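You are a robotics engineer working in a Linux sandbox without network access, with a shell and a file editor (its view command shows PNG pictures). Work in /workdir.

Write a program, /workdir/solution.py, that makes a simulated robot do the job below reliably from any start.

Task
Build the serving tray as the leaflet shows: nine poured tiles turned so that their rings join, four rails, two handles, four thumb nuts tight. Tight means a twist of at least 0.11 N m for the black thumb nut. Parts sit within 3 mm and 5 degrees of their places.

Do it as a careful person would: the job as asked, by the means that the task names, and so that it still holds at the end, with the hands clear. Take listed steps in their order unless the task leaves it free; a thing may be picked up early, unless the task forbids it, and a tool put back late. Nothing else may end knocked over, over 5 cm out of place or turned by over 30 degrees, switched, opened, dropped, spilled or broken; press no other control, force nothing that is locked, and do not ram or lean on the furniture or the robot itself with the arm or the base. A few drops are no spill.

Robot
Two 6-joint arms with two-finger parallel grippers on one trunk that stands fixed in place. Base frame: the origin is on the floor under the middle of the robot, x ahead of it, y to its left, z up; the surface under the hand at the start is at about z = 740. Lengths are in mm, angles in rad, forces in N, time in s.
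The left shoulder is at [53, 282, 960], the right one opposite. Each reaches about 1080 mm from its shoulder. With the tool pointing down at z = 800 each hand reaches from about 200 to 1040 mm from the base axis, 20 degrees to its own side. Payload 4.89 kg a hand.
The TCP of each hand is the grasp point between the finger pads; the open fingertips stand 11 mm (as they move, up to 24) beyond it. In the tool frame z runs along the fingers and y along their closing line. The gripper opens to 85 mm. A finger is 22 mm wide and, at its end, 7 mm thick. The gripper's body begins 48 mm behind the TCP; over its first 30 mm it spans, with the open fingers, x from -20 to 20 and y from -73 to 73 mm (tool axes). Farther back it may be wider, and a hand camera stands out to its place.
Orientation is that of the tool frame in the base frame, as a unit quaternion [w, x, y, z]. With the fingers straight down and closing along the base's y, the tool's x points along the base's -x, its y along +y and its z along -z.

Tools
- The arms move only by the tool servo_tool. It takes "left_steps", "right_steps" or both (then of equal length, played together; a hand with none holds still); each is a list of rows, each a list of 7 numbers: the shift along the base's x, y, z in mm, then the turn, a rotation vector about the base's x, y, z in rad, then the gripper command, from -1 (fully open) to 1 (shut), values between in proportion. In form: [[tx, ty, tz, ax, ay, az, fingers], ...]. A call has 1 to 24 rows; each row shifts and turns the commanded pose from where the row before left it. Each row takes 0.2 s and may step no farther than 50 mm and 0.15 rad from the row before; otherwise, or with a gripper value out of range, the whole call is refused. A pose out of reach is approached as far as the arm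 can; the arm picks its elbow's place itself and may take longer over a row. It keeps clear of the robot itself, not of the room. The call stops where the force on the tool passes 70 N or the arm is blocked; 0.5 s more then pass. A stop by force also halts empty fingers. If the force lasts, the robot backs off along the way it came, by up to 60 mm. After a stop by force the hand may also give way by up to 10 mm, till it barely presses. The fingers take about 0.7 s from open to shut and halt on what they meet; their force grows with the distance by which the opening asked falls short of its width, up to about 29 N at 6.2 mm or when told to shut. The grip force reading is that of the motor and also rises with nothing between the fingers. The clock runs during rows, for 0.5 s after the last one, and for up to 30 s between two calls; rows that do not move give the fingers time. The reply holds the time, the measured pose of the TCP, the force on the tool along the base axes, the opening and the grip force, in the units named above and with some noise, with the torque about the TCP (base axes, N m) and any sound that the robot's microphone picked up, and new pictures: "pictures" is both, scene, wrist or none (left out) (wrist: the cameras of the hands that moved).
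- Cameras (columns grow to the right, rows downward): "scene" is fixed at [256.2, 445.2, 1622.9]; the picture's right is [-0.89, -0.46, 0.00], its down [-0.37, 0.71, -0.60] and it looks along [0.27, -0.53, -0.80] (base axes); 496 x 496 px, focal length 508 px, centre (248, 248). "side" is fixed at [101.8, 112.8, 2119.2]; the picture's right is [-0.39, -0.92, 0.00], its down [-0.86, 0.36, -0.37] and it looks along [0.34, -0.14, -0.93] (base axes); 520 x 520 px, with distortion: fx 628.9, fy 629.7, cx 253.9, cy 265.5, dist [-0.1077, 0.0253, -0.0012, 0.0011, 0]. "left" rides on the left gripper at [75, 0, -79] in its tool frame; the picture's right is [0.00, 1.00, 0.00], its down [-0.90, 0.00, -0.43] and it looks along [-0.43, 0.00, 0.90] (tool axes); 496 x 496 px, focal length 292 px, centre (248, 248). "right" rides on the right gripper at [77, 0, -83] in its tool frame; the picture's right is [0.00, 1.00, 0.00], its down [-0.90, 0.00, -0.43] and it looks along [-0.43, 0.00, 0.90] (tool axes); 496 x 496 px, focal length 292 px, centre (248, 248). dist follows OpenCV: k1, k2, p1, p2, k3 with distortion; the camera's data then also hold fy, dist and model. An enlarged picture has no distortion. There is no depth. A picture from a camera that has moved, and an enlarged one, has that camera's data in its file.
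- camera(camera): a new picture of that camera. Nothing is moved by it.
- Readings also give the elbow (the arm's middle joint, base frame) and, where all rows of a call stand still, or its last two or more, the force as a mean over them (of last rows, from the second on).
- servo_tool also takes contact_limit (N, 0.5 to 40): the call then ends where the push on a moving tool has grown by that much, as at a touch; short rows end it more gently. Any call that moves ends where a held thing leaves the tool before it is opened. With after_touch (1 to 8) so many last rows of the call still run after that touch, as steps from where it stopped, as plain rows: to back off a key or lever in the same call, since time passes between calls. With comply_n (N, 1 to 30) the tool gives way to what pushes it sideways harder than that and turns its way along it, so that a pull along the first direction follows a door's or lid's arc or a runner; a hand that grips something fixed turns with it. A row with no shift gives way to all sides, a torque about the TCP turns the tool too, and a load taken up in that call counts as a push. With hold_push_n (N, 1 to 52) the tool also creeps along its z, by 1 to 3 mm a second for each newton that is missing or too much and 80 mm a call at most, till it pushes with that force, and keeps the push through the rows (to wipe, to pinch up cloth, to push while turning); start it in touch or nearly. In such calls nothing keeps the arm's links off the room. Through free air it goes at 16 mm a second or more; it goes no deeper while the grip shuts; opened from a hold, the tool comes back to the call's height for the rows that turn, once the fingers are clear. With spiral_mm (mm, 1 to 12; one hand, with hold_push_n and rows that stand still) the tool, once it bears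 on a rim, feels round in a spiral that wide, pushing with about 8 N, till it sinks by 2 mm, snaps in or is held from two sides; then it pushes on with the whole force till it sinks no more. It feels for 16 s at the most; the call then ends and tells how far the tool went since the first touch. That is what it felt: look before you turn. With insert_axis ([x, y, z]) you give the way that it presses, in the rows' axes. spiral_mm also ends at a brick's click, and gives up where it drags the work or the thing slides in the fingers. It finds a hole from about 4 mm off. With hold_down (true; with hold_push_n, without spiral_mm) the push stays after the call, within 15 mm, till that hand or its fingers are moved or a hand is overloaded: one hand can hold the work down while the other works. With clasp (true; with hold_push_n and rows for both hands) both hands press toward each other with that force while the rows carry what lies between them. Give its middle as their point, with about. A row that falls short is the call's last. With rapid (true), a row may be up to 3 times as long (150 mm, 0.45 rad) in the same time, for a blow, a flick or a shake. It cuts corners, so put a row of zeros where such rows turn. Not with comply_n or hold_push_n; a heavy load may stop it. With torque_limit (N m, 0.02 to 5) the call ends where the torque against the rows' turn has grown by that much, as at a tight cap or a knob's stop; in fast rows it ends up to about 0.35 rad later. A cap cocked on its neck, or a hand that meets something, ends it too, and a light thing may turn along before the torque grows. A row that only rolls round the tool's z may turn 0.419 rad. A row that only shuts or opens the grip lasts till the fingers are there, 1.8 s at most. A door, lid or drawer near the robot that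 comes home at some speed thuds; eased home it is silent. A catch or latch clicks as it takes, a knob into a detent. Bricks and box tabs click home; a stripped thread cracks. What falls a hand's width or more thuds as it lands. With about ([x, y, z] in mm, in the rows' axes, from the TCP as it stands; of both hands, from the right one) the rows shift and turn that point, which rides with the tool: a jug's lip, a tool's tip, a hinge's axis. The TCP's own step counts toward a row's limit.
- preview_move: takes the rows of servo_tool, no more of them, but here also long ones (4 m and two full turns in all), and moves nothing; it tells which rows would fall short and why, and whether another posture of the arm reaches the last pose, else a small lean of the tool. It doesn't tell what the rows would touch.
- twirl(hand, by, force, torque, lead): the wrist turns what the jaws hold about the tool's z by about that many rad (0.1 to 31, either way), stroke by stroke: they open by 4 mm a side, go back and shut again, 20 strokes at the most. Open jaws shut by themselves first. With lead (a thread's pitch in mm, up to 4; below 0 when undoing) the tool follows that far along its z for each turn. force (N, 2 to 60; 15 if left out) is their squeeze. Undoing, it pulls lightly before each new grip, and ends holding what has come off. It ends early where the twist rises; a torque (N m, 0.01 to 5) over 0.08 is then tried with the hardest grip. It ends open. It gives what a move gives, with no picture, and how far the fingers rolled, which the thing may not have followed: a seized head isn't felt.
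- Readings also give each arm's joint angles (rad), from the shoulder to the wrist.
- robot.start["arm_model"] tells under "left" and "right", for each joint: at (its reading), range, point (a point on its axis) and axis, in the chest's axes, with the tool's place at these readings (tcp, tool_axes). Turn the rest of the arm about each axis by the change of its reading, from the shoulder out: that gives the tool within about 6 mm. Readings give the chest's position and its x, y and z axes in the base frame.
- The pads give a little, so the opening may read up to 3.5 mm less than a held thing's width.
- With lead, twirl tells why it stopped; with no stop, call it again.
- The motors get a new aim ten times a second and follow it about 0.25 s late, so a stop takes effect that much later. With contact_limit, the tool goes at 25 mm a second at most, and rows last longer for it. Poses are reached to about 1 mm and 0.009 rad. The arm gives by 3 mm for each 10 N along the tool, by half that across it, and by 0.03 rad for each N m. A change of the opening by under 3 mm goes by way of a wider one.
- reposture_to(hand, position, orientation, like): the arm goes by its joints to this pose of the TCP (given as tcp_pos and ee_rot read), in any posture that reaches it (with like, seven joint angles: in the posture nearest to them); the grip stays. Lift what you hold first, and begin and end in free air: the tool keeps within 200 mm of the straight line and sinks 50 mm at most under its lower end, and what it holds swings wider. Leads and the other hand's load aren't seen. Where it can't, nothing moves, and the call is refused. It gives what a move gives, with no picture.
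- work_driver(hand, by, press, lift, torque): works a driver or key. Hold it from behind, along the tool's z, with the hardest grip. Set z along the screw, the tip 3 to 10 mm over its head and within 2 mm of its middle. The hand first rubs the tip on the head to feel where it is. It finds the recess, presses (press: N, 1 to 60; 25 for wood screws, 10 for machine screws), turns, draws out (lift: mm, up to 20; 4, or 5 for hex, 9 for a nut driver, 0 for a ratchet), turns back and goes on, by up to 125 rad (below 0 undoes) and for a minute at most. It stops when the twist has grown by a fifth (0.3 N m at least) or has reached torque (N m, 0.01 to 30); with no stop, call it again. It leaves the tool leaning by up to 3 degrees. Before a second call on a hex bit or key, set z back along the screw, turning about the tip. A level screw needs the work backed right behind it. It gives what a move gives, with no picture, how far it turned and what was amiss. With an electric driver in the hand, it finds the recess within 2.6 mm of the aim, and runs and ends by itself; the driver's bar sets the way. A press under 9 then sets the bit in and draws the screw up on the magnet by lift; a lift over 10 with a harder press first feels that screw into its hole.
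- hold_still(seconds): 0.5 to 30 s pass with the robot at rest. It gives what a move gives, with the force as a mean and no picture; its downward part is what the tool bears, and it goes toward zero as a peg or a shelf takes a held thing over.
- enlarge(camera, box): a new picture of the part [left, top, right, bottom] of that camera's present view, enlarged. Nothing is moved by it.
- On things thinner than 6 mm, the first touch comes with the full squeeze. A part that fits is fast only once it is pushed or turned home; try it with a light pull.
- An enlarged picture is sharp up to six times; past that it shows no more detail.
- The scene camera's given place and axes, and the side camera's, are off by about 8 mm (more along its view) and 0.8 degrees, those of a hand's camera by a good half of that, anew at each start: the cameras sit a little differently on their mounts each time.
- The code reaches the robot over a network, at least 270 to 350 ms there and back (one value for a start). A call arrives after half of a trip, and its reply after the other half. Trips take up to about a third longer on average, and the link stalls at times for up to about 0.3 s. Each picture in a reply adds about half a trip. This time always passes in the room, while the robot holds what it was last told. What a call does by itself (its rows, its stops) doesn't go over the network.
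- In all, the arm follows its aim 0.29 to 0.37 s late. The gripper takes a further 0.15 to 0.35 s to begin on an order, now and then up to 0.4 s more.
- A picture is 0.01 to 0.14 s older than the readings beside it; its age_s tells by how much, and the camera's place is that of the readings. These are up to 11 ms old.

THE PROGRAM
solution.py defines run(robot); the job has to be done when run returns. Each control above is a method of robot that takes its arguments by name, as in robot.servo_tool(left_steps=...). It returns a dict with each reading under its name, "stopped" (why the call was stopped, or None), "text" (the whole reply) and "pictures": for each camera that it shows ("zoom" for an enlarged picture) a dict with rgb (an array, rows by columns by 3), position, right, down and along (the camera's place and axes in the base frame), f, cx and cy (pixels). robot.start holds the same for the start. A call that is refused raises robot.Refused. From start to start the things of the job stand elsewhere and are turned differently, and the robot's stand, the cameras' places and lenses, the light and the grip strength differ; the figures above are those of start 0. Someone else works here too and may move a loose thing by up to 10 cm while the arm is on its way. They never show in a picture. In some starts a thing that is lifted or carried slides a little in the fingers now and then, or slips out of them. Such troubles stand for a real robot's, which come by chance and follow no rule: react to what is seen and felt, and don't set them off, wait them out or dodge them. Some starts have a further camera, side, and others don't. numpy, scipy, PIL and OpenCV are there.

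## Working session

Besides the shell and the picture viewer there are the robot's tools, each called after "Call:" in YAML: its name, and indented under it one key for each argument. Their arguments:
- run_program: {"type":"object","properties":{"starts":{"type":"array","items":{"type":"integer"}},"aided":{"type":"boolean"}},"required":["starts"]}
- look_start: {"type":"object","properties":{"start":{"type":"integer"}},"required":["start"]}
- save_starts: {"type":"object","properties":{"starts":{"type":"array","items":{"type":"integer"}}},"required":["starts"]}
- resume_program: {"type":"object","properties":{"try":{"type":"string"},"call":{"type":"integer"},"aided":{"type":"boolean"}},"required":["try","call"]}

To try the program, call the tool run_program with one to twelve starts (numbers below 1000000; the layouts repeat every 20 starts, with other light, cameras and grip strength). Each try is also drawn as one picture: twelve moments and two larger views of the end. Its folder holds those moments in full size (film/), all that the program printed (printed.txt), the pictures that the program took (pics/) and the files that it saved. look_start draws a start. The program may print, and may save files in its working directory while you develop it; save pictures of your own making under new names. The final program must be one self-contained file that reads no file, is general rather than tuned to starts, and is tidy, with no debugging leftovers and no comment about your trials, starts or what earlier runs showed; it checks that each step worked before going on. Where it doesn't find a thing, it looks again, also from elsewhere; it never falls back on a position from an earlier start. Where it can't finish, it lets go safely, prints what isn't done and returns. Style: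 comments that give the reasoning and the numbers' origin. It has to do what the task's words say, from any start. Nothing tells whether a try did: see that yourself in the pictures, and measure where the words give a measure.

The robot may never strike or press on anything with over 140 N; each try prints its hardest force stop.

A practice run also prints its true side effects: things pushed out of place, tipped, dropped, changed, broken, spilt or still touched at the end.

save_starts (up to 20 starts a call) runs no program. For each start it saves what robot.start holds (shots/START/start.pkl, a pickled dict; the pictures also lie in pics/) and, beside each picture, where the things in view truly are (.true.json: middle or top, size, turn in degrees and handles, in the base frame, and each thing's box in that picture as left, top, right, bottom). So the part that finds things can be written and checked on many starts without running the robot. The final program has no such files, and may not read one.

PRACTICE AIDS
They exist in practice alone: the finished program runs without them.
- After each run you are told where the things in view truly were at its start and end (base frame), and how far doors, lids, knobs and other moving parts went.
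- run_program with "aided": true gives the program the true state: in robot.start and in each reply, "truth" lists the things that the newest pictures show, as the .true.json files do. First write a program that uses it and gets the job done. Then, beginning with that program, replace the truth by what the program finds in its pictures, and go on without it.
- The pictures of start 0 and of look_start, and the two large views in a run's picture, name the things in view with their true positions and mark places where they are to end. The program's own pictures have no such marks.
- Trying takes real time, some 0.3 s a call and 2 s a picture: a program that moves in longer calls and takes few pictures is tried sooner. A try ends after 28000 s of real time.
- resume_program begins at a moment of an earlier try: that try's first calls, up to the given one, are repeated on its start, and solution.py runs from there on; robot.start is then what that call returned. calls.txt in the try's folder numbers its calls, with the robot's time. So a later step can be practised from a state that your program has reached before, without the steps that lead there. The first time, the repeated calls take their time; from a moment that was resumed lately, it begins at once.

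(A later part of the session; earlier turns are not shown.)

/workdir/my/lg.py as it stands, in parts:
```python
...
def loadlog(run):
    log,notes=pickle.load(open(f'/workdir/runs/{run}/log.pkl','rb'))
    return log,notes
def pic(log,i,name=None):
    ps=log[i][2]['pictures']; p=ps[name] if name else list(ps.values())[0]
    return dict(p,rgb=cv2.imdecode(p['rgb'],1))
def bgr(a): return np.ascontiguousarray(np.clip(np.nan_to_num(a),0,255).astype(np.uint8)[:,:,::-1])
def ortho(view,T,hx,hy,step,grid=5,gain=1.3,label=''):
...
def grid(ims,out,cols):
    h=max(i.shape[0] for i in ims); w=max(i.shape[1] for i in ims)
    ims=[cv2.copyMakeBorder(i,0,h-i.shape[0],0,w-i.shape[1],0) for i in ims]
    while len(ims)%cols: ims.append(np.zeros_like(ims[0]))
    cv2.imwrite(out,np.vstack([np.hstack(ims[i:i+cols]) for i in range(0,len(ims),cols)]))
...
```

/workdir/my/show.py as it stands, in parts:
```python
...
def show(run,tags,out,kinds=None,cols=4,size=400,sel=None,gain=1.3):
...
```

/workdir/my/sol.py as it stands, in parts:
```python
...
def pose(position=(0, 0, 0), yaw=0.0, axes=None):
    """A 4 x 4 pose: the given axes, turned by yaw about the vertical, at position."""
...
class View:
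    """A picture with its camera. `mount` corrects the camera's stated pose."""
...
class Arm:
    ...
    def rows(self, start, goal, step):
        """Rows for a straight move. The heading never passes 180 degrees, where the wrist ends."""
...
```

View /workdir/runs/011_start41/film.png

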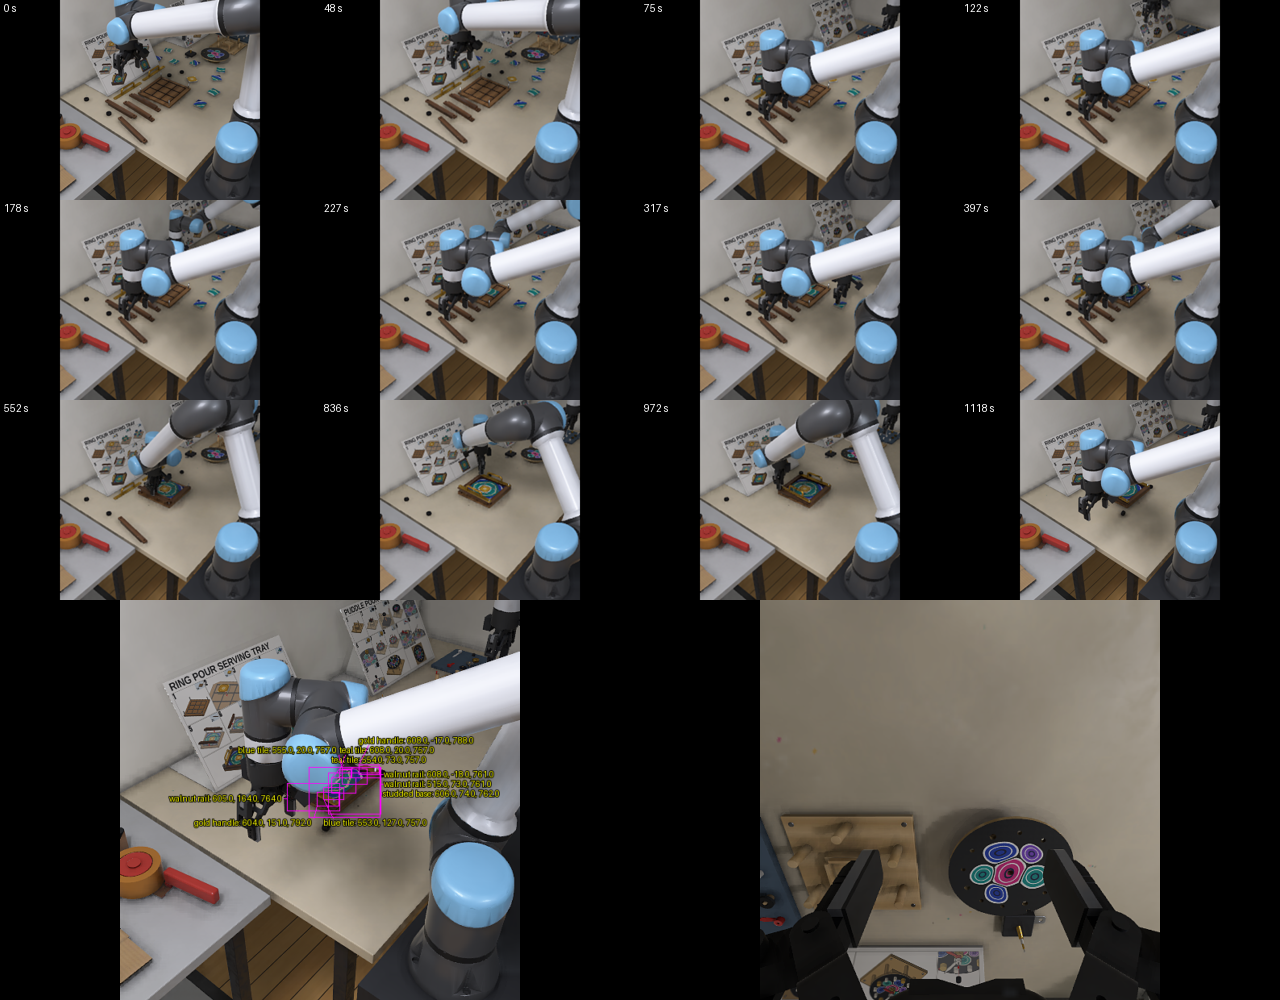

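```bash
cd /workdir; sed -n '/lower rail left\|lower rail right/,$p' runs/011_start41/printed.txt | cut -c1-200 | head -90; grep -h stock runs/011_*/printed.txt | sed "s/ tile//g; s/'//g"
```

```text
[193] lower rail right [621.54 207.81 740.18] -2.0 -> [91.  0.] -87.0
[199]   found lower rail [-0.34  0.36 -0.  ] 0.74 [0.78 0.95]
[201]   at grasp [ 0.06 -1.78  0.28]
[202]   width 19.8 [-0.02 -0.06  0.18] [ 0.01 -0.03 -0.02]
[203]   in hand [-0.14 -0.93  1.28] [-0.02 -0.36  0.1 ] 0.74 19.8
[205]   in hand [-1.69 -0.89  0.85] [-0.04 -0.13  0.05] 0.75 19.8
[209]   settled 0.42
[210]   down False [ 0.8   0.33 31.35] [-0.2  0.5  0.7] [ 0.04 -0.02  0.01]
[213]   base moved [ 0.23 -0.06  0.  ] 0.1 0.7222222222222222
[213]   placed [ 0.18 -0.11 -0.79] [ 1.    0.45 -0.03] 0.79 [0.3  1.13]
[213] lower rail right [597.95 277.52 740.18] 356.0 -> [-91.   0.] 273.0
[219]   found lower rail [-0.65 -0.35 -0.  ] 0.74 [0.85 1.09]
[221]   at grasp [-0.43 -0.69  0.18]
[222]   width 19.9 [-0.14 -0.14  0.2 ] [-0.01 -0.07 -0.05]
[223]   in hand [ 0.19 -1.02  0.95] [-0.11 -0.35  0.07] 0.76 19.9
[225]   in hand [-0.95 -0.3   1.03] [ 0.26 -0.43  0.12] 0.73 19.9
[226]   settled 0.39
[227]   down False [ 0.7   0.37 31.26] [-0.4  1.2 -0.5] [-0.01 -0.02 -0.01]
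[230]   base moved [0.12 0.09 0.  ] -0.11 0.702020202020202
[230]   placed [-0.19 -0.19 -0.72] [-0.97 -0.92 -0.55] 0.74 [0.34 1.03]
[230] upper rail left [670.25 326.37 740.18] -0.0 -> [ 0. 91.] 3.0
[233]   base moved [0.36 0.33 0.  ] -0.08 0.6742424242424242
[239]   found upper rail [ 0.47  0.67 -0.  ] 0.83 [0.85 1.05]
[241]   at grasp [-0.17  0.67  1.08]
[242]   width 19.8 [0.12 0.26 0.11] [ 0.   -0.02  0.01]
[243]   in hand [ 0.16 -0.61  0.72] [ 0.05 -0.22  0.15] 0.89 19.8
[245]   in hand [ 0.07 -0.51  0.44] [ 0.05 -0.21  0.15] 0.82 19.8
[248]   settled 0.5
[249]   down False [-0.72  0.38 17.96] [-0.8  0.9  0.6] [ 0.   -0.07  0.04]
[252]   base moved [-0.05 -0.13  0.  ] 0.04 0.7222222222222222
[252]   placed [ 0.12 -0.66 -0.61] [-0.57 -0.32 -0.45] 0.38 [0.11 0.48]
[252] upper rail left [528.72 396.42 740.18] 348.0 -> [  0. -91.] 3.0
[258]   found upper rail [ 1.2  -0.65 -0.  ] 0.83 [0.84 1.09]
[260]   at grasp [ 1.06  0.29 -0.22]
[261]   width 19.9 [-0.05  0.23  0.19] [ 0.01 -0.01  0.  ]
[262]   in hand [ 0.13 -0.42  0.61] [-0.07 -0.01  0.03] 0.79 19.9
[264]   in hand [ 0.33 -0.31  0.31] [-0.17 -0.13  0.06] 0.84 19.9
[265]   settled 0.44
[266]   down False [ 0.46  0.02 18.95] [ 0.4  0.2 -0.6] [0.   0.01 0.  ]
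[269]   base moved [0.03 0.16 0.  ] -0.05 0.6868686868686869
[269]   placed [-0.72 -0.33 -0.24] [ 0.44 -0.25 -0.03] 0.29 [0.1  0.25]
[269] handle left [766.71 -42.15 740.18] 272.0 -> [  0. -91.] 3.0
[275]   found handle [ 1.71 -0.82 -0.  ] 0.83 [0.87 0.68]
[277]   at grasp [-0.18  0.02 -0.52]
[278]   width 10.2 [-0.02  0.02  0.05] [ 0.01  0.   -0.01]
[279]   in hand [-0.2   0.03  1.24] [0.   0.16 0.04] 0.78 10.2
[281]   in hand [-0.14 -0.36  0.38] [0.09 0.62 0.05] 0.81 9.9
[285]   settled 0.44
[286]   down False [ 0.12  0.29 13.25] [ 0.7  0.  -0.4] [ 0.02 -0.04 -0.06]
[289]   base moved [-0.13 -0.07  0.  ] 0.02 0.7146464646464646
[289]   placed [ 1.17  0.45 -0.23] [ 0.87 -0.34  0.78] 0.38 [0.1  0.16]
[289] handle left [760.67 183.09 740.18] 89.0 -> [ 0. 91.] 3.0
[295]   found handle [ 0.23 -0.26 -0.  ] 0.85 [0.82 0.63]
[297]   at grasp [ 0.33  0.33 -1.12]
[298]   width 10.1 [-0.01 -0.18  0.21] [0.03 0.   0.03]
[299]   in hand [ 0.39 -0.06  0.92] [ 0.09 -0.37 -0.02] 0.79 10.1
[301]   in hand [-1.42 -0.07 -1.01] [0.02 1.26 0.14] 0.68 10.1
[306]   settled 0.25
[307]   down False [ 0.25  0.21 15.85] [-0.4  0.1  0.5] [ 0.01 -0.05 -0.05]
[310]   base moved [-0.09 -0.01  0.  ] 0.07 0.7626262626262627
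[310]   placed [-0.2  -0.56 -0.25] [-1.87 -0.07 -0.65] 0.19 [0.03 0.08]
[310] thumb nut left [ 643.5  -148.67  740.18] 0.0 -> [ 91. -91.] 3.0
[314]   found thumb nut [ 0.17 -0.2   0.  ] 0.19 [0.86 1.2 ]
[316]   at grasp [ 0.37  0.38 -0.86]
[317]   width 24.4 [-0.08 -0.07  0.14] [ 0.01  0.01 -0.03]
[318]   in hand [ 2.48 -0.2  -5.03] [-0.01 -0.18  0.  ] 0.84 24.4
[320]   in hand [ 3.88 -0.61 -5.98] [-0.   -5.16  0.01] 0.81 24.4
[322]   settled 0.38
[323]   down False [-0.42  0.2   9.45] [-0.6  1.6  0.9] [-0.01  0.02 -0.03]
[324]   twirl [-0.65  0.69  7.75] -178.05236595143074 36.5 None | ingers rolled: 15.708
strokes: 6
[326]   twirl [-1.05  0.77  5.65] -130.71711584038025 35.0 None | ingers rolled: 12.566
strokes: 6
[328]   twirl [-1.09  1.77  8.35] -6.873536063399911 0.0 the grip shut on nothing | ingers rolled: 1.955
strokes: 2
stopped: the grip shut on nothing
[331]   base moved [ 0.36 -0.55  0.  ] -0.16 0.7171717171717171
[331]   placed [ 0.85 -0.02  1.08] [1.47 0.02 0.01] 0.47 [0.68 0.85]
[331] thumb nut left [693.75 381.85 740.18] 0.0 -> [91. 91.] 3.0
[335]   found thumb nut [ 0.78 -0.05  0.  ] 0.22 [0.85 1.12]
[337]   at grasp [ 1.03 -0.6   0.54]
[338]   width 23.5 [-0.08 -0.13 -0.06] [ 0.   -0.03 -0.04]
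[339]   in hand [ 2.45 -0.36 -4.48] [-0.05 -0.57  0.01] 0.91 23.5
[341]   in hand [ 3.42 -0.45 -5.11] [ 0.   -5.52  0.01] 0.75 23.5
[350]   settled 0.89
[351]   down False [-0.28  0.51 13.24] [ 0.5 -0.1  1.9] [-0.01 -0.01  0.02]
[352]   twirl [-1.    1.18  9.34] -158.32513782985387 36.6 None | ingers rolled: 15.359
strokes: 6
[354]   twirl [ 1.49  3.79 11.65] -49.27864786810073 0.2 the grip shut on nothing | ingers rolled: 2.217
strokes: 2
[48] stock {middle: [0.89], edge: [0.93, 0.93, 0.93, 0.92], corner: [0.91, 0.91, 0.91, 0.9], lower rail: [0.89, 0.85, 0.85], upper rail: [0.74], handle: [0.92, 0.89], thumb nut: [0.94, 0.93, 0.92, 0.91]} 804.0 309.0 249.0
[48] stock {middle: [0.89], edge: [0.93, 0.92, 0.91, 0.91], corner: [0.92, 0.91, 0.91, 0.84], lower rail: [0.9, 0.89], upper rail: [0.86, 0.72], handle: [0.9, 0.85], thumb nut: [0.9, 0.9, 0.87, 0.86, 0.85]} 801.0 456.0 249.0
[48] stock {middle: [0.89], edge: [0.93, 0.93, 0.92, 0.92], corner: [0.92, 0.92, 0.91, 0.9], lower rail: [0.9, 0.88], upper rail: [0.84, 0.82], handle: [0.9, 0.86], thumb nut: [0.94, 0.92, 0.92, 0.89]} 855.0 456.0 252.0
[48] stock {middle: [0.87], edge: [0.92, 0.92, 0.91], corner: [0.92, 0.91, 0.89, 0.89], lower rail: [0.91, 0.88], upper rail: [0.87, 0.85], handle: [0.91, 0.9], thumb nut: [0.95, 0.93, 0.91, 0.9, 0.88]} 801.0 456.0 246.0
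[48] stock {middle: [0.9], edge: [0.92, 0.91, 0.91, 0.9], corner: [0.93, 0.92, 0.91, 0.86], lower rail: [0.92], upper rail: [0.86, 0.85], handle: [0.92, 0.88], thumb nut: [0.96, 0.95, 0.93, 0.9]} 843.0 357.0 249.0
[48] stock {middle: [0.9], edge: [0.93, 0.92, 0.92, 0.92], corner: [0.92, 0.92, 0.91, 0.91], lower rail: [0.9, 0.89], upper rail: [0.88, 0.8], handle: [0.91, 0.87], thumb nut: [0.95, 0.95, 0.86, 0.84]} 891.0 408.0 300.0
```

```bash
cd /workdir && python3 - <<'EOF'
import sys; sys.path.insert(0,'my')
from show import *
log,notes=loadlog('011_start41'); ims=[]
for n in notes:
    if n[0]=='stud':
        v=View(pic(log,n[2]),n[5]); T=pose(n[6][:3,3])
        im=ortho(v,T,9,9,0.05,0,gain=1.2,label=f'{n[2]} {n[3]} {n[1]}')
        cv2.circle(im,(180,180),60,(0,0,255),1); cv2.circle(im,(180,180),40,(0,0,255),1); ims.append(im)
grid(ims,'my/o.png',4)
show('011_start41',['hover','held'],'my/o2.png',['nut'],4,400)
EOF
```

```text
(no output)
```

View /workdir/my/o.png

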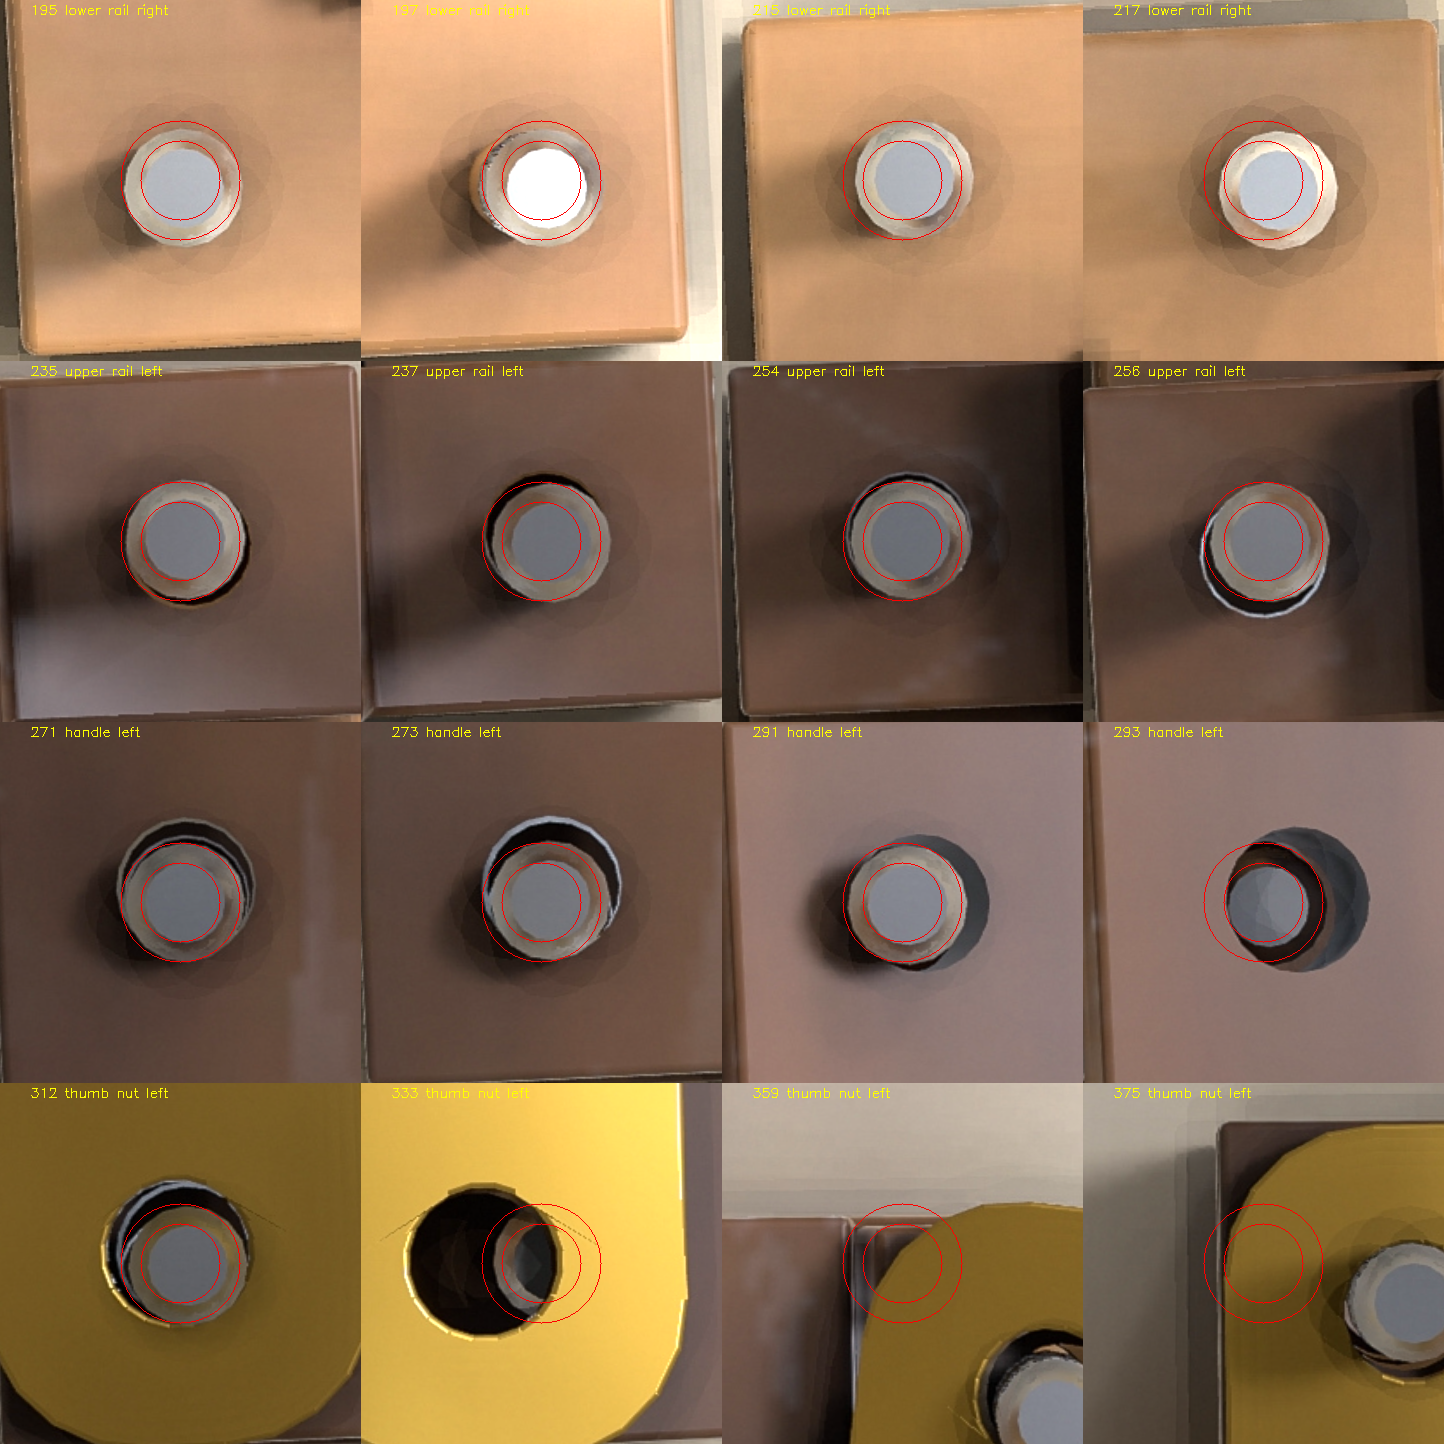

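View /workdir/my/o2.png

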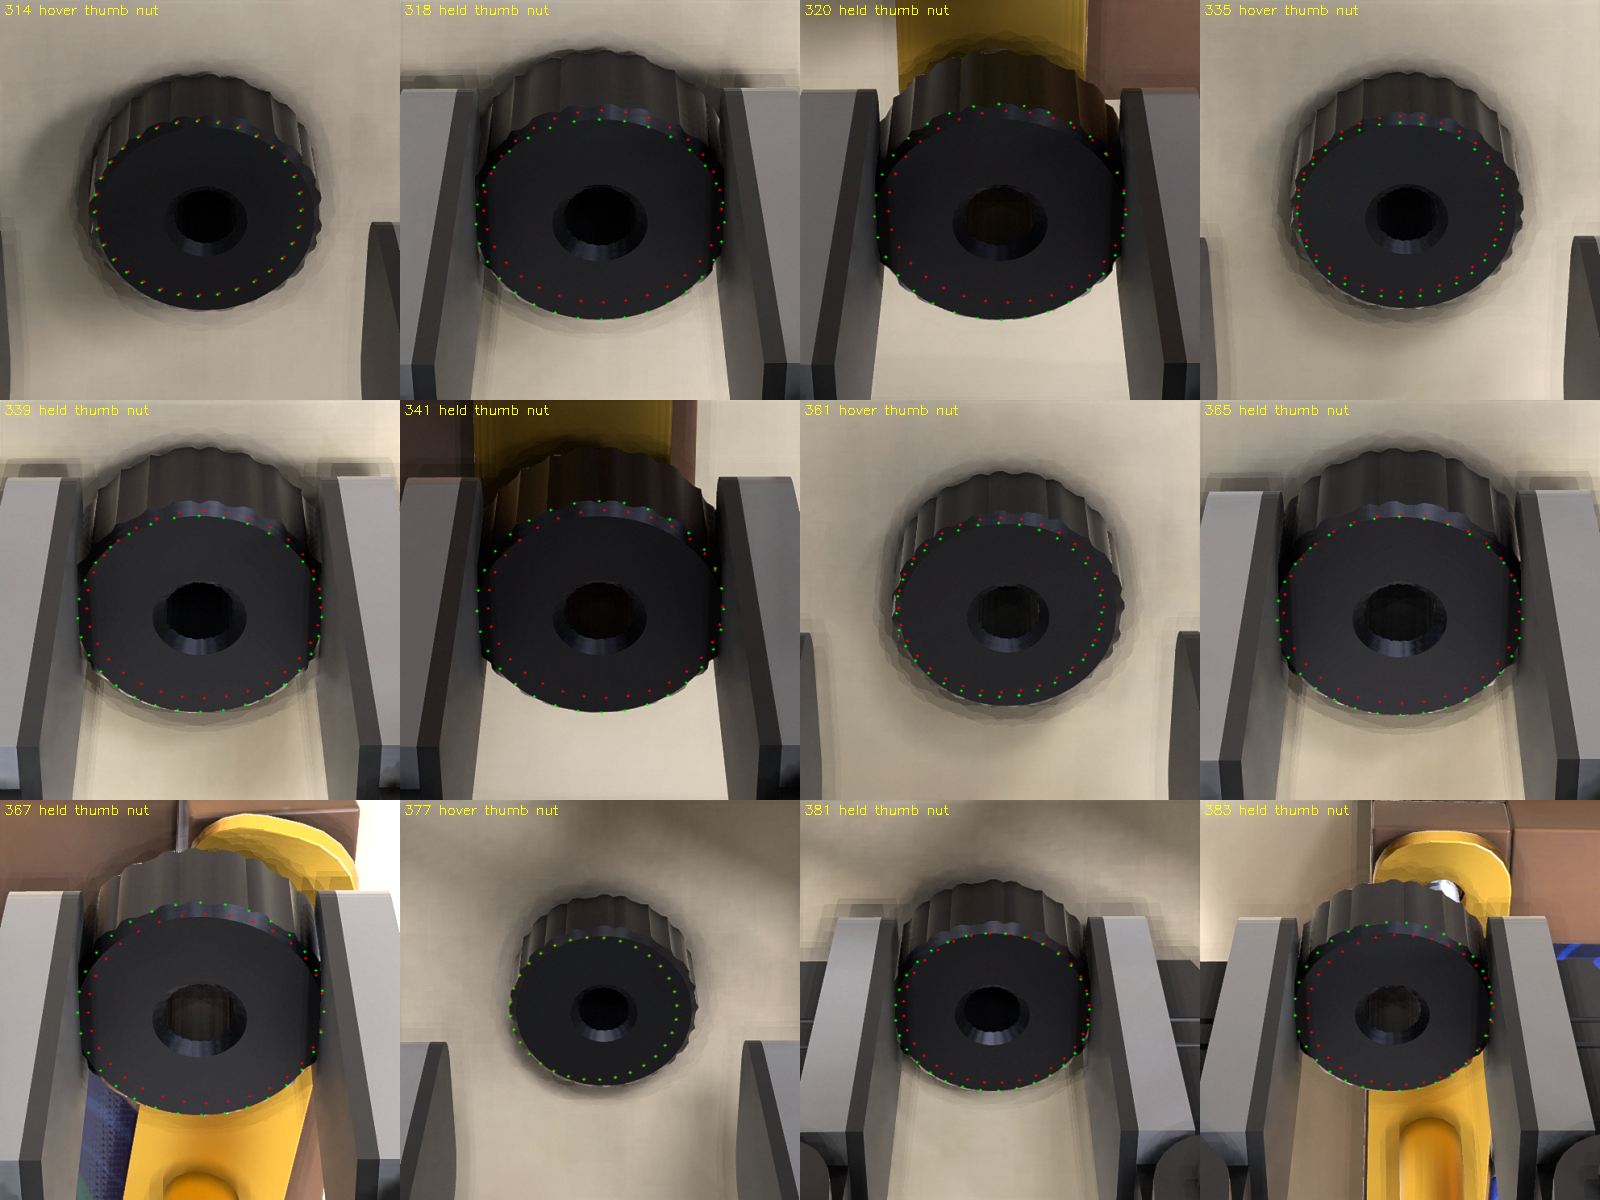

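```bash
cd /workdir && python3 - <<'EOF'
import sys; sys.path.insert(0,'my')
from show import *
log,notes=loadlog('011_start41'); ims=[]
for i in (325,327,329,331,353,355,357,371,373,387,389,310):
    v=View(pic(log,i)); im=cv2.resize(bgr(v.rgb*1.3),(400,400)); cv2.putText(im,str(i),(4,14),0,.5,(0,255,255),1); ims.append(im)
grid(ims,'my/o.png',4)
for i in (323,324,326,328,351,352,369,370): print(i,log[i][0],{k:v for k,v in log[i][1].items() if 'steps' not in k},'\n',log[i][2]['text'],'\n')
EOF
```

```text
323 servo_tool {'contact_limit': 3} 
 time_s: 700.9
left_tcp_pos: [696.3, -17.0, 811.3]
left_ee_rot: [-0.003, -0.024, 1.0, 0.0]
left_wrist_force: [-0.6, 1.6, 0.9]
left_moment: [-0.01, 0.02, -0.03]
left_grip_width: 24.4
left_finger_force: 44.7
left_joint angles: [0.426, 0.843, 0.0, 1.229, 2.068, 1.569, 0.475]
left_elbow: [347.1, 281.9, 1241.8]
right_tcp_pos: [419.6, -470.5, 958.5]
right_ee_rot: [-0.003, -0.002, 1.0, 0.0]
right_wrist_force: [-0.1, -0.2, 0.2]
right_moment: [-0.02, 0.0, -0.01]
right_grip_width: 85.6
right_finger_force: 0.1
right_joint angles: [-0.515, -0.274, 0.0, 2.288, 2.011, 1.574, -0.517]
right_elbow: [-39.0, -357.9, 1368.9]
left joints allow a turn about the tool's z of: [3.491, -2.443]
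chest position: [-0.0, 0.2, 960.2]
chest axes: [[1.0, 0.0, 0.0], [0.0, 1.0, 0.0], [0.0, 0.0, 1.0]]
stopped in row 5 (left hand): the force on the tool changed by as much as was asked; the commanded pose now lies on the row's line, as far along as the tool got 

324 twirl {'hand': 'left', 'by': 25, 'force': 15, 'torque': 0.18, 'lead': 1.0} 
 time_s: 761.4
left_tcp_pos: [696.5, -16.5, 809.6]
left_ee_rot: [0.001, 1.0, 0.017, 0.002]
left_wrist_force: [0.1, 0.7, 0.0]
left_mean force: [0.22, 0.01, 0.14]
left_moment: [-0.03, -0.05, 0.03]
left_grip_width: 36.5
left_finger_force: 0.0
left_joint angles: [0.426, 0.841, 0.0, 1.241, 2.086, 1.571, -2.681]
left_elbow: [347.1, 281.9, 1241.8]
right_tcp_pos: [419.6, -470.5, 958.5]
right_ee_rot: [-0.003, -0.002, 1.0, 0.0]
right_wrist_force: [-0.2, 0.1, -0.6]
right_mean force: [0.07, 0.02, 0.08]
right_moment: [0.02, -0.01, -0.01]
right_grip_width: 85.6
right_finger_force: 0.1
right_joint angles: [-0.515, -0.274, 0.0, 2.288, 2.011, 1.574, -0.517]
right_elbow: [-39.0, -357.9, 1368.9]
chest position: [-0.0, 0.2, 960.2]
chest axes: [[1.0, 0.0, 0.0], [0.0, 1.0, 0.0], [0.0, 0.0, 1.0]]
fingers rolled: 15.708
strokes: 6 

326 twirl {'hand': 'left', 'by': 25, 'force': 15, 'torque': 0.18, 'lead': 1.0} 
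 time_s: 835.5
left_tcp_pos: [696.9, -16.4, 807.5]
left_ee_rot: [-0.003, 0.909, 0.417, -0.007]
left_wrist_force: [0.2, -0.5, 0.0]
left_mean force: [0.13, 0.02, -0.18]
left_moment: [0.0, 0.0, -0.02]
left_grip_width: 35.0
left_finger_force: 0.0
left_joint angles: [0.424, 0.852, 0.0, 1.222, 2.059, 1.564, -1.857]
left_elbow: [351.0, 282.1, 1236.7]
right_tcp_pos: [419.6, -470.5, 958.5]
right_ee_rot: [-0.003, -0.002, 1.0, 0.0]
right_wrist_force: [0.1, -0.3, -0.2]
right_mean force: [-0.14, 0.1, -0.14]
right_moment: [0.01, 0.0, 0.02]
right_grip_width: 85.6
right_finger_force: 0.0
right_joint angles: [-0.515, -0.274, 0.0, 2.288, 2.011, 1.574, -0.517]
right_elbow: [-39.0, -357.9, 1368.9]
chest position: [-0.0, 0.2, 960.2]
chest axes: [[1.0, 0.0, 0.0], [0.0, 1.0, 0.0], [0.0, 0.0, 1.0]]
fingers rolled: 12.566
strokes: 6 

328 twirl {'hand': 'left', 'by': 25, 'force': 15, 'torque': 0.18, 'lead': 1.0} 
 time_s: 868.7
left_tcp_pos: [696.9, -15.4, 810.2]
left_ee_rot: [-0.006, 0.06, 0.998, -0.012]
left_wrist_force: [-0.7, 0.9, 0.0]
left_mean force: [-0.12, 0.22, 1.21]
left_moment: [0.0, 0.02, 0.05]
left_grip_width: 0.0
left_finger_force: 36.6
left_joint angles: [0.417, 0.841, 0.0, 1.237, 2.075, 1.545, 0.297]
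left_elbow: [348.4, 284.5, 1243.8]
right_tcp_pos: [419.7, -470.5, 958.5]
right_ee_rot: [-0.003, -0.002, 1.0, 0.0]
right_wrist_force: [-0.5, -0.1, 0.2]
right_mean force: [0.03, -0.13, -0.16]
right_moment: [0.01, 0.0, 0.04]
right_grip_width: 85.6
right_finger_force: 0.1
right_joint angles: [-0.515, -0.274, 0.0, 2.288, 2.011, 1.574, -0.517]
right_elbow: [-39.0, -357.9, 1368.9]
chest position: [-0.0, 0.2, 960.2]
chest axes: [[1.0, 0.0, 0.0], [0.0, 1.0, 0.0], [0.0, 0.0, 1.0]]
fingers rolled: 1.955
strokes: 2
stopped: the grip shut on nothing 

351 servo_tool {'contact_limit': 3} 
 time_s: 912.0
left_tcp_pos: [687.5, 164.3, 813.7]
left_ee_rot: [0.003, -0.021, 1.0, 0.0]
left_wrist_force: [0.5, -0.1, 1.9]
left_moment: [-0.01, -0.01, 0.02]
left_grip_width: 23.5
left_finger_force: 45.4
left_joint angles: [0.188, 0.646, 0.0, 1.595, 2.248, 1.573, 0.23]
left_elbow: [309.0, 366.3, 1296.0]
right_tcp_pos: [419.6, -470.7, 958.5]
right_ee_rot: [-0.003, -0.002, 1.0, 0.0]
right_wrist_force: [0.5, -0.9, 0.5]
right_moment: [0.0, 0.04, 0.0]
right_grip_width: 85.6
right_finger_force: 0.1
right_joint angles: [-0.515, -0.276, 0.0, 2.288, 2.011, 1.574, -0.518]
right_elbow: [-39.0, -357.9, 1368.9]
left joints allow a turn about the tool's z of: [3.142, -2.793]
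chest position: [-0.0, 0.2, 960.2]
chest axes: [[1.0, 0.0, 0.0], [0.0, 1.0, 0.0], [0.0, 0.0, 1.0]]
stopped in row 4 (left hand): the force on the tool changed by as much as was asked; the commanded pose now lies on the row's line, as far along as the tool got 

352 twirl {'hand': 'left', 'by': 25, 'force': 15, 'torque': 0.18, 'lead': 1.0} 
 time_s: 972.3
left_tcp_pos: [688.2, 165.0, 809.8]
left_ee_rot: [0.003, 0.982, 0.188, 0.003]
left_wrist_force: [-0.5, 1.2, 0.7]
left_mean force: [0.21, -0.01, -0.01]
left_moment: [-0.01, 0.01, 0.02]
left_grip_width: 36.6
left_finger_force: 0.0
left_joint angles: [0.185, 0.651, 0.0, 1.6, 2.262, 1.567, -2.578]
left_elbow: [311.1, 368.9, 1297.5]
right_tcp_pos: [419.6, -470.7, 958.5]
right_ee_rot: [-0.003, -0.002, 1.0, 0.0]
right_wrist_force: [-0.3, 0.0, -0.4]
right_mean force: [0.13, -0.21, -0.1]
right_moment: [0.0, 0.02, 0.02]
right_grip_width: 85.6
right_finger_force: 0.2
right_joint angles: [-0.515, -0.276, 0.0, 2.288, 2.011, 1.574, -0.518]
right_elbow: [-39.0, -357.9, 1368.9]
chest position: [-0.0, 0.2, 960.2]
chest axes: [[1.0, 0.0, 0.0], [0.0, 1.0, 0.0], [0.0, 0.0, 1.0]]
fingers rolled: 15.359
strokes: 6 

369 servo_tool {'contact_limit': 3} 
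 time_s: 1036.8
left_tcp_pos: [506.5, 155.2, 810.6]
left_ee_rot: [0.0, -0.024, 1.0, 0.0]
left_wrist_force: [0.3, -0.1, 0.1]
left_moment: [0.04, -0.03, 0.02]
left_grip_width: 22.9
left_finger_force: 44.7
left_joint angles: [0.274, 0.37, 0.0, 2.087, 2.457, 1.571, 0.323]
left_elbow: [207.1, 369.6, 1356.9]
right_tcp_pos: [419.6, -470.7, 958.5]
right_ee_rot: [-0.003, -0.002, 1.0, 0.0]
right_wrist_force: [0.7, -0.2, -0.2]
right_moment: [0.01, 0.0, -0.03]
right_grip_width: 85.6
right_finger_force: 0.0
right_joint angles: [-0.515, -0.276, 0.0, 2.288, 2.011, 1.574, -0.518]
right_elbow: [-39.0, -357.9, 1368.9]
left joints allow a turn about the tool's z of: [3.316, -2.618]
chest position: [-0.0, 0.2, 960.2]
chest axes: [[1.0, 0.0, 0.0], [0.0, 1.0, 0.0], [0.0, 0.0, 1.0]]
stopped in row 4 (left hand): the force on the tool changed by as much as was asked; the commanded pose now lies on the row's line, as far along as the tool got 

370 twirl {'hand': 'left', 'by': 25, 'force': 15, 'torque': 0.18, 'lead': 1.0} 
 time_s: 1058.1
left_tcp_pos: [507.2, 155.3, 807.9]
left_ee_rot: [0.004, -0.11, 0.994, 0.002]
left_wrist_force: [0.1, -0.2, -0.7]
left_mean force: [-0.02, 0.12, 0.0]
left_moment: [-0.02, 0.0, -0.03]
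left_grip_width: 0.0
left_finger_force: 36.3
left_joint angles: [0.278, 0.377, 0.0, 2.089, 2.471, 1.578, 0.497]
left_elbow: [208.0, 370.0, 1356.0]
right_tcp_pos: [419.6, -470.7, 958.5]
right_ee_rot: [-0.003, -0.002, 1.0, 0.0]
right_wrist_force: [0.4, -0.7, -0.8]
right_mean force: [0.17, 0.12, -0.07]
right_moment: [-0.01, -0.01, 0.02]
right_grip_width: 85.6
right_finger_force: 0.1
right_joint angles: [-0.515, -0.276, 0.0, 2.288, 2.011, 1.574, -0.518]
right_elbow: [-39.0, -357.9, 1368.9]
chest position: [-0.0, 0.2, 960.2]
chest axes: [[1.0, 0.0, 0.0], [0.0, 1.0, 0.0], [0.0, 0.0, 1.0]]
fingers rolled: 2.967
strokes: 2
stopped: the grip shut on nothing 
```

View /workdir/my/o.png

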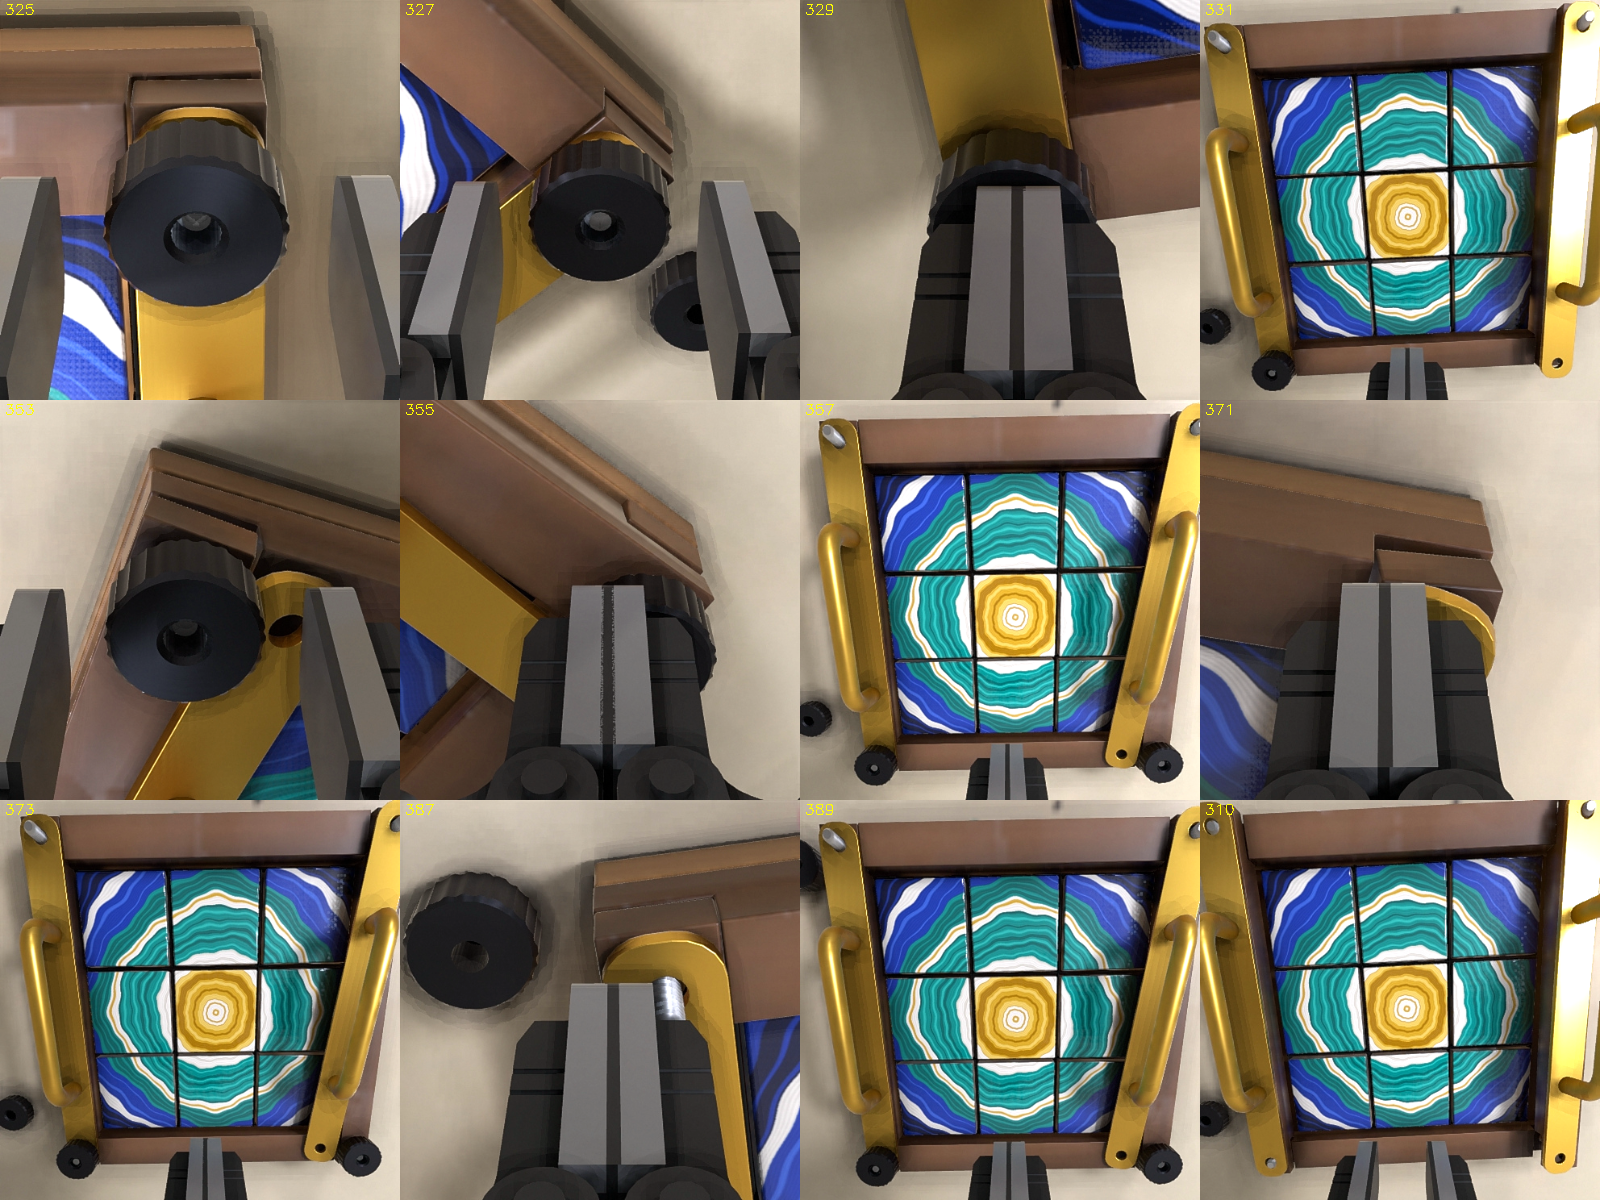

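```bash
cd /workdir && python3 - <<'EOF'
import sys; sys.path.insert(0,'my')
from show import *
for run in ('010_start0','011_start40','011_start45'):
    log,notes=loadlog(run)
    n,kw,r=log[-1]; rows=np.array(kw['right_steps'])
    p=log[-3][2]
    print(run,'before',p['right_tcp_pos'],p['time_s'],p['right_finger_force'],p['right_grip_width'],'\n',np.round(rows[:12,:6],2),'\n',r['text'][:0],r['time_s'],r['right_tcp_pos'],r['right_grip_width'],r['right_finger_force'],[l for l in r['text'].split('\n') if 'sound' in l or 'heard' in l or 'thud' in l], list(r.keys()))
EOF
ls runs/011_start40/film; python3 - <<'EOF'
import cv2,glob,numpy as np
ims=[]
for r in (40,45,42):
    im=cv2.imread(f'/workdir/runs/011_start{r}/film.png'); ims.append(im[600:])
cv2.imwrite('/workdir/my/o.png',np.vstack(ims))
EOF
```

```text
010_start0 before [383.2, -268.9, 767.8] 353.8 28.7 50.1 
 [[  0.     0.    32.24   0.     0.     0.  ]
 [  0.     0.    32.24   0.     0.     0.  ]
 [ 24.33  26.42   0.    -0.     0.    -0.11]
 [ 24.33  26.42   0.    -0.     0.    -0.11]
 [ 24.33  26.42   0.    -0.     0.    -0.11]
 [ 24.33  26.42   0.     0.     0.    -0.11]
 [ 24.33  26.42   0.     0.     0.    -0.11]
 [ 24.33  26.42   0.     0.     0.    -0.11]
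 [  0.     0.   -32.51   0.     0.     0.  ]
 [  0.     0.     0.     0.     0.     0.  ]
 [  0.     0.     0.     0.     0.     0.  ]
 [  0.     0.     0.     0.     0.     0.  ]] 
  356.8 [479.8, -164.3, 831.5] 15.5 1.8 [] ['stopped', 'text', 'time_s', 'left_tcp_pos', 'left_ee_rot', 'left_wrist_force', 'left_moment', 'left_grip_width', 'left_finger_force', 'left_joint angles', 'left_elbow', 'right_tcp_pos', 'right_ee_rot', 'right_wrist_force', 'right_moment', 'right_grip_width', 'right_finger_force', 'right_joint angles', 'right_elbow', "right joints allow a turn about the tool's z of", 'chest position', 'chest axes', 'stopped in row 8 (right hand)', 'pictures']
011_start40 before [472.7, -221.9, 764.9] 202.9 42.9 50.0 
 [[ 0.    0.   32.08  0.    0.    0.  ]
 [ 0.    0.   32.08  0.    0.    0.  ]
 [14.51 15.34  0.   -0.   -0.   -0.14]
 [14.51 15.34  0.   -0.   -0.   -0.14]
 [14.51 15.34  0.   -0.   -0.   -0.14]
 [14.51 15.34  0.   -0.   -0.   -0.14]
 [14.51 15.34  0.   -0.   -0.   -0.14]
 [14.51 15.34  0.   -0.   -0.   -0.14]
 [14.51 15.34  0.   -0.   -0.   -0.14]
 [14.51 15.34  0.   -0.   -0.   -0.14]
 [14.51 15.34  0.   -0.   -0.   -0.14]
 [14.51 15.34  0.   -0.   -0.   -0.14]] 
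  206.3 [538.0, -153.2, 828.3] 0.0 25.3 [] ['stopped', 'text', 'time_s', 'left_tcp_pos', 'left_ee_rot', 'left_wrist_force', 'left_moment', 'left_grip_width', 'left_finger_force', 'left_joint angles', 'left_elbow', 'right_tcp_pos', 'right_ee_rot', 'right_wrist_force', 'right_moment', 'right_grip_width', 'right_finger_force', 'right_joint angles', 'right_elbow', "right joints allow a turn about the tool's z of", 'chest position', 'chest axes', 'stopped in row 9 (right hand)', 'pictures']
011_start45 before [806.3, -293.3, 767.5] 350.3 32.1 49.9 
 [[  0.     0.    32.3    0.     0.     0.  ]
 [  0.     0.    32.3    0.     0.     0.  ]
 [-19.12  34.48   0.    -0.    -0.     0.12]
 [-19.12  34.48   0.    -0.    -0.     0.12]
 [-19.12  34.48   0.    -0.    -0.     0.12]
 [-19.12  34.48   0.    -0.    -0.     0.12]
 [-19.12  34.48   0.     0.    -0.     0.12]
 [-19.12  34.48   0.     0.    -0.     0.12]
 [-19.12  34.48   0.     0.    -0.     0.12]
 [-19.12  34.48   0.     0.    -0.     0.12]
 [  0.     0.   -32.48   0.     0.     0.  ]
 [  0.     0.     0.     0.     0.     0.  ]] 
  352.6 [797.5, -276.7, 828.5] 0.0 5.2 [] ['stopped', 'text', 'time_s', 'left_tcp_pos', 'left_ee_rot', 'left_wrist_force', 'left_moment', 'left_grip_width', 'left_finger_force', 'left_joint angles', 'left_elbow', 'right_tcp_pos', 'right_ee_rot', 'right_wrist_force', 'right_moment', 'right_grip_width', 'right_finger_force', 'right_joint angles', 'right_elbow', "right joints allow a turn about the tool's z of", 'chest position', 'chest axes', 'stopped in row 5 (right hand)', 'pictures']
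00_0s.png
01_16s.png
02_39s.png
03_52s.png
04_64s.png
05_82s.png
06_105s.png
07_118s.png
08_139s.png
09_158s.png
10_191s.png
11_206s.png
```

View /workdir/my/o.png

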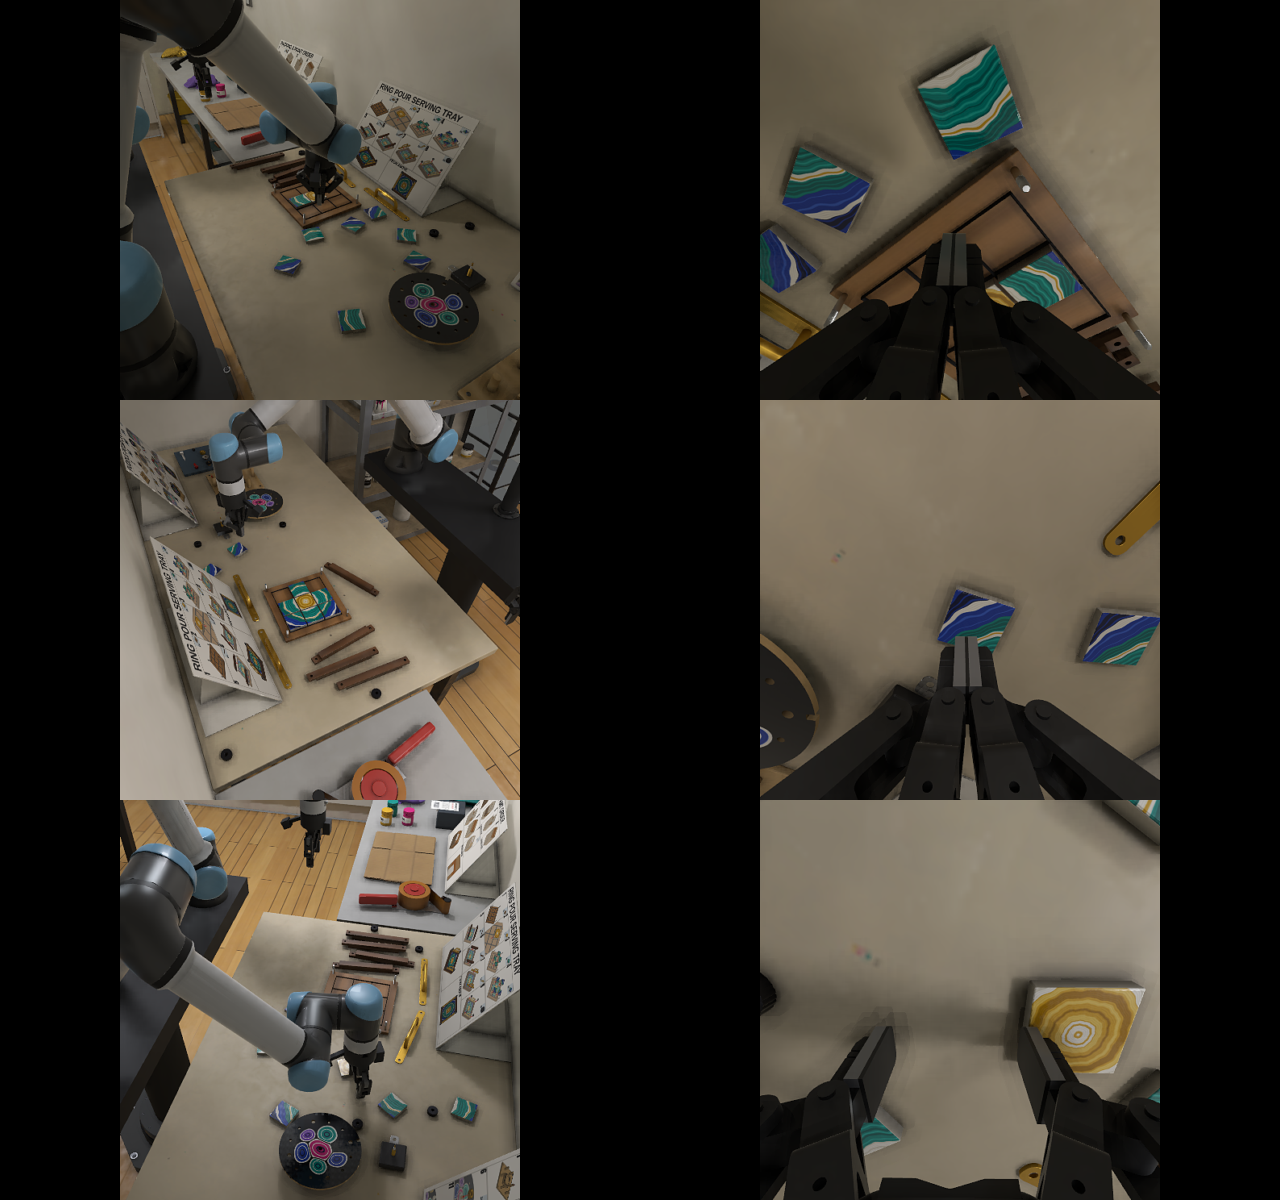

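```bash
cd /workdir && python3 my/show.py 011_start41 hover,held rail,handle 3 520 3:15
```

```text
(no output)
```

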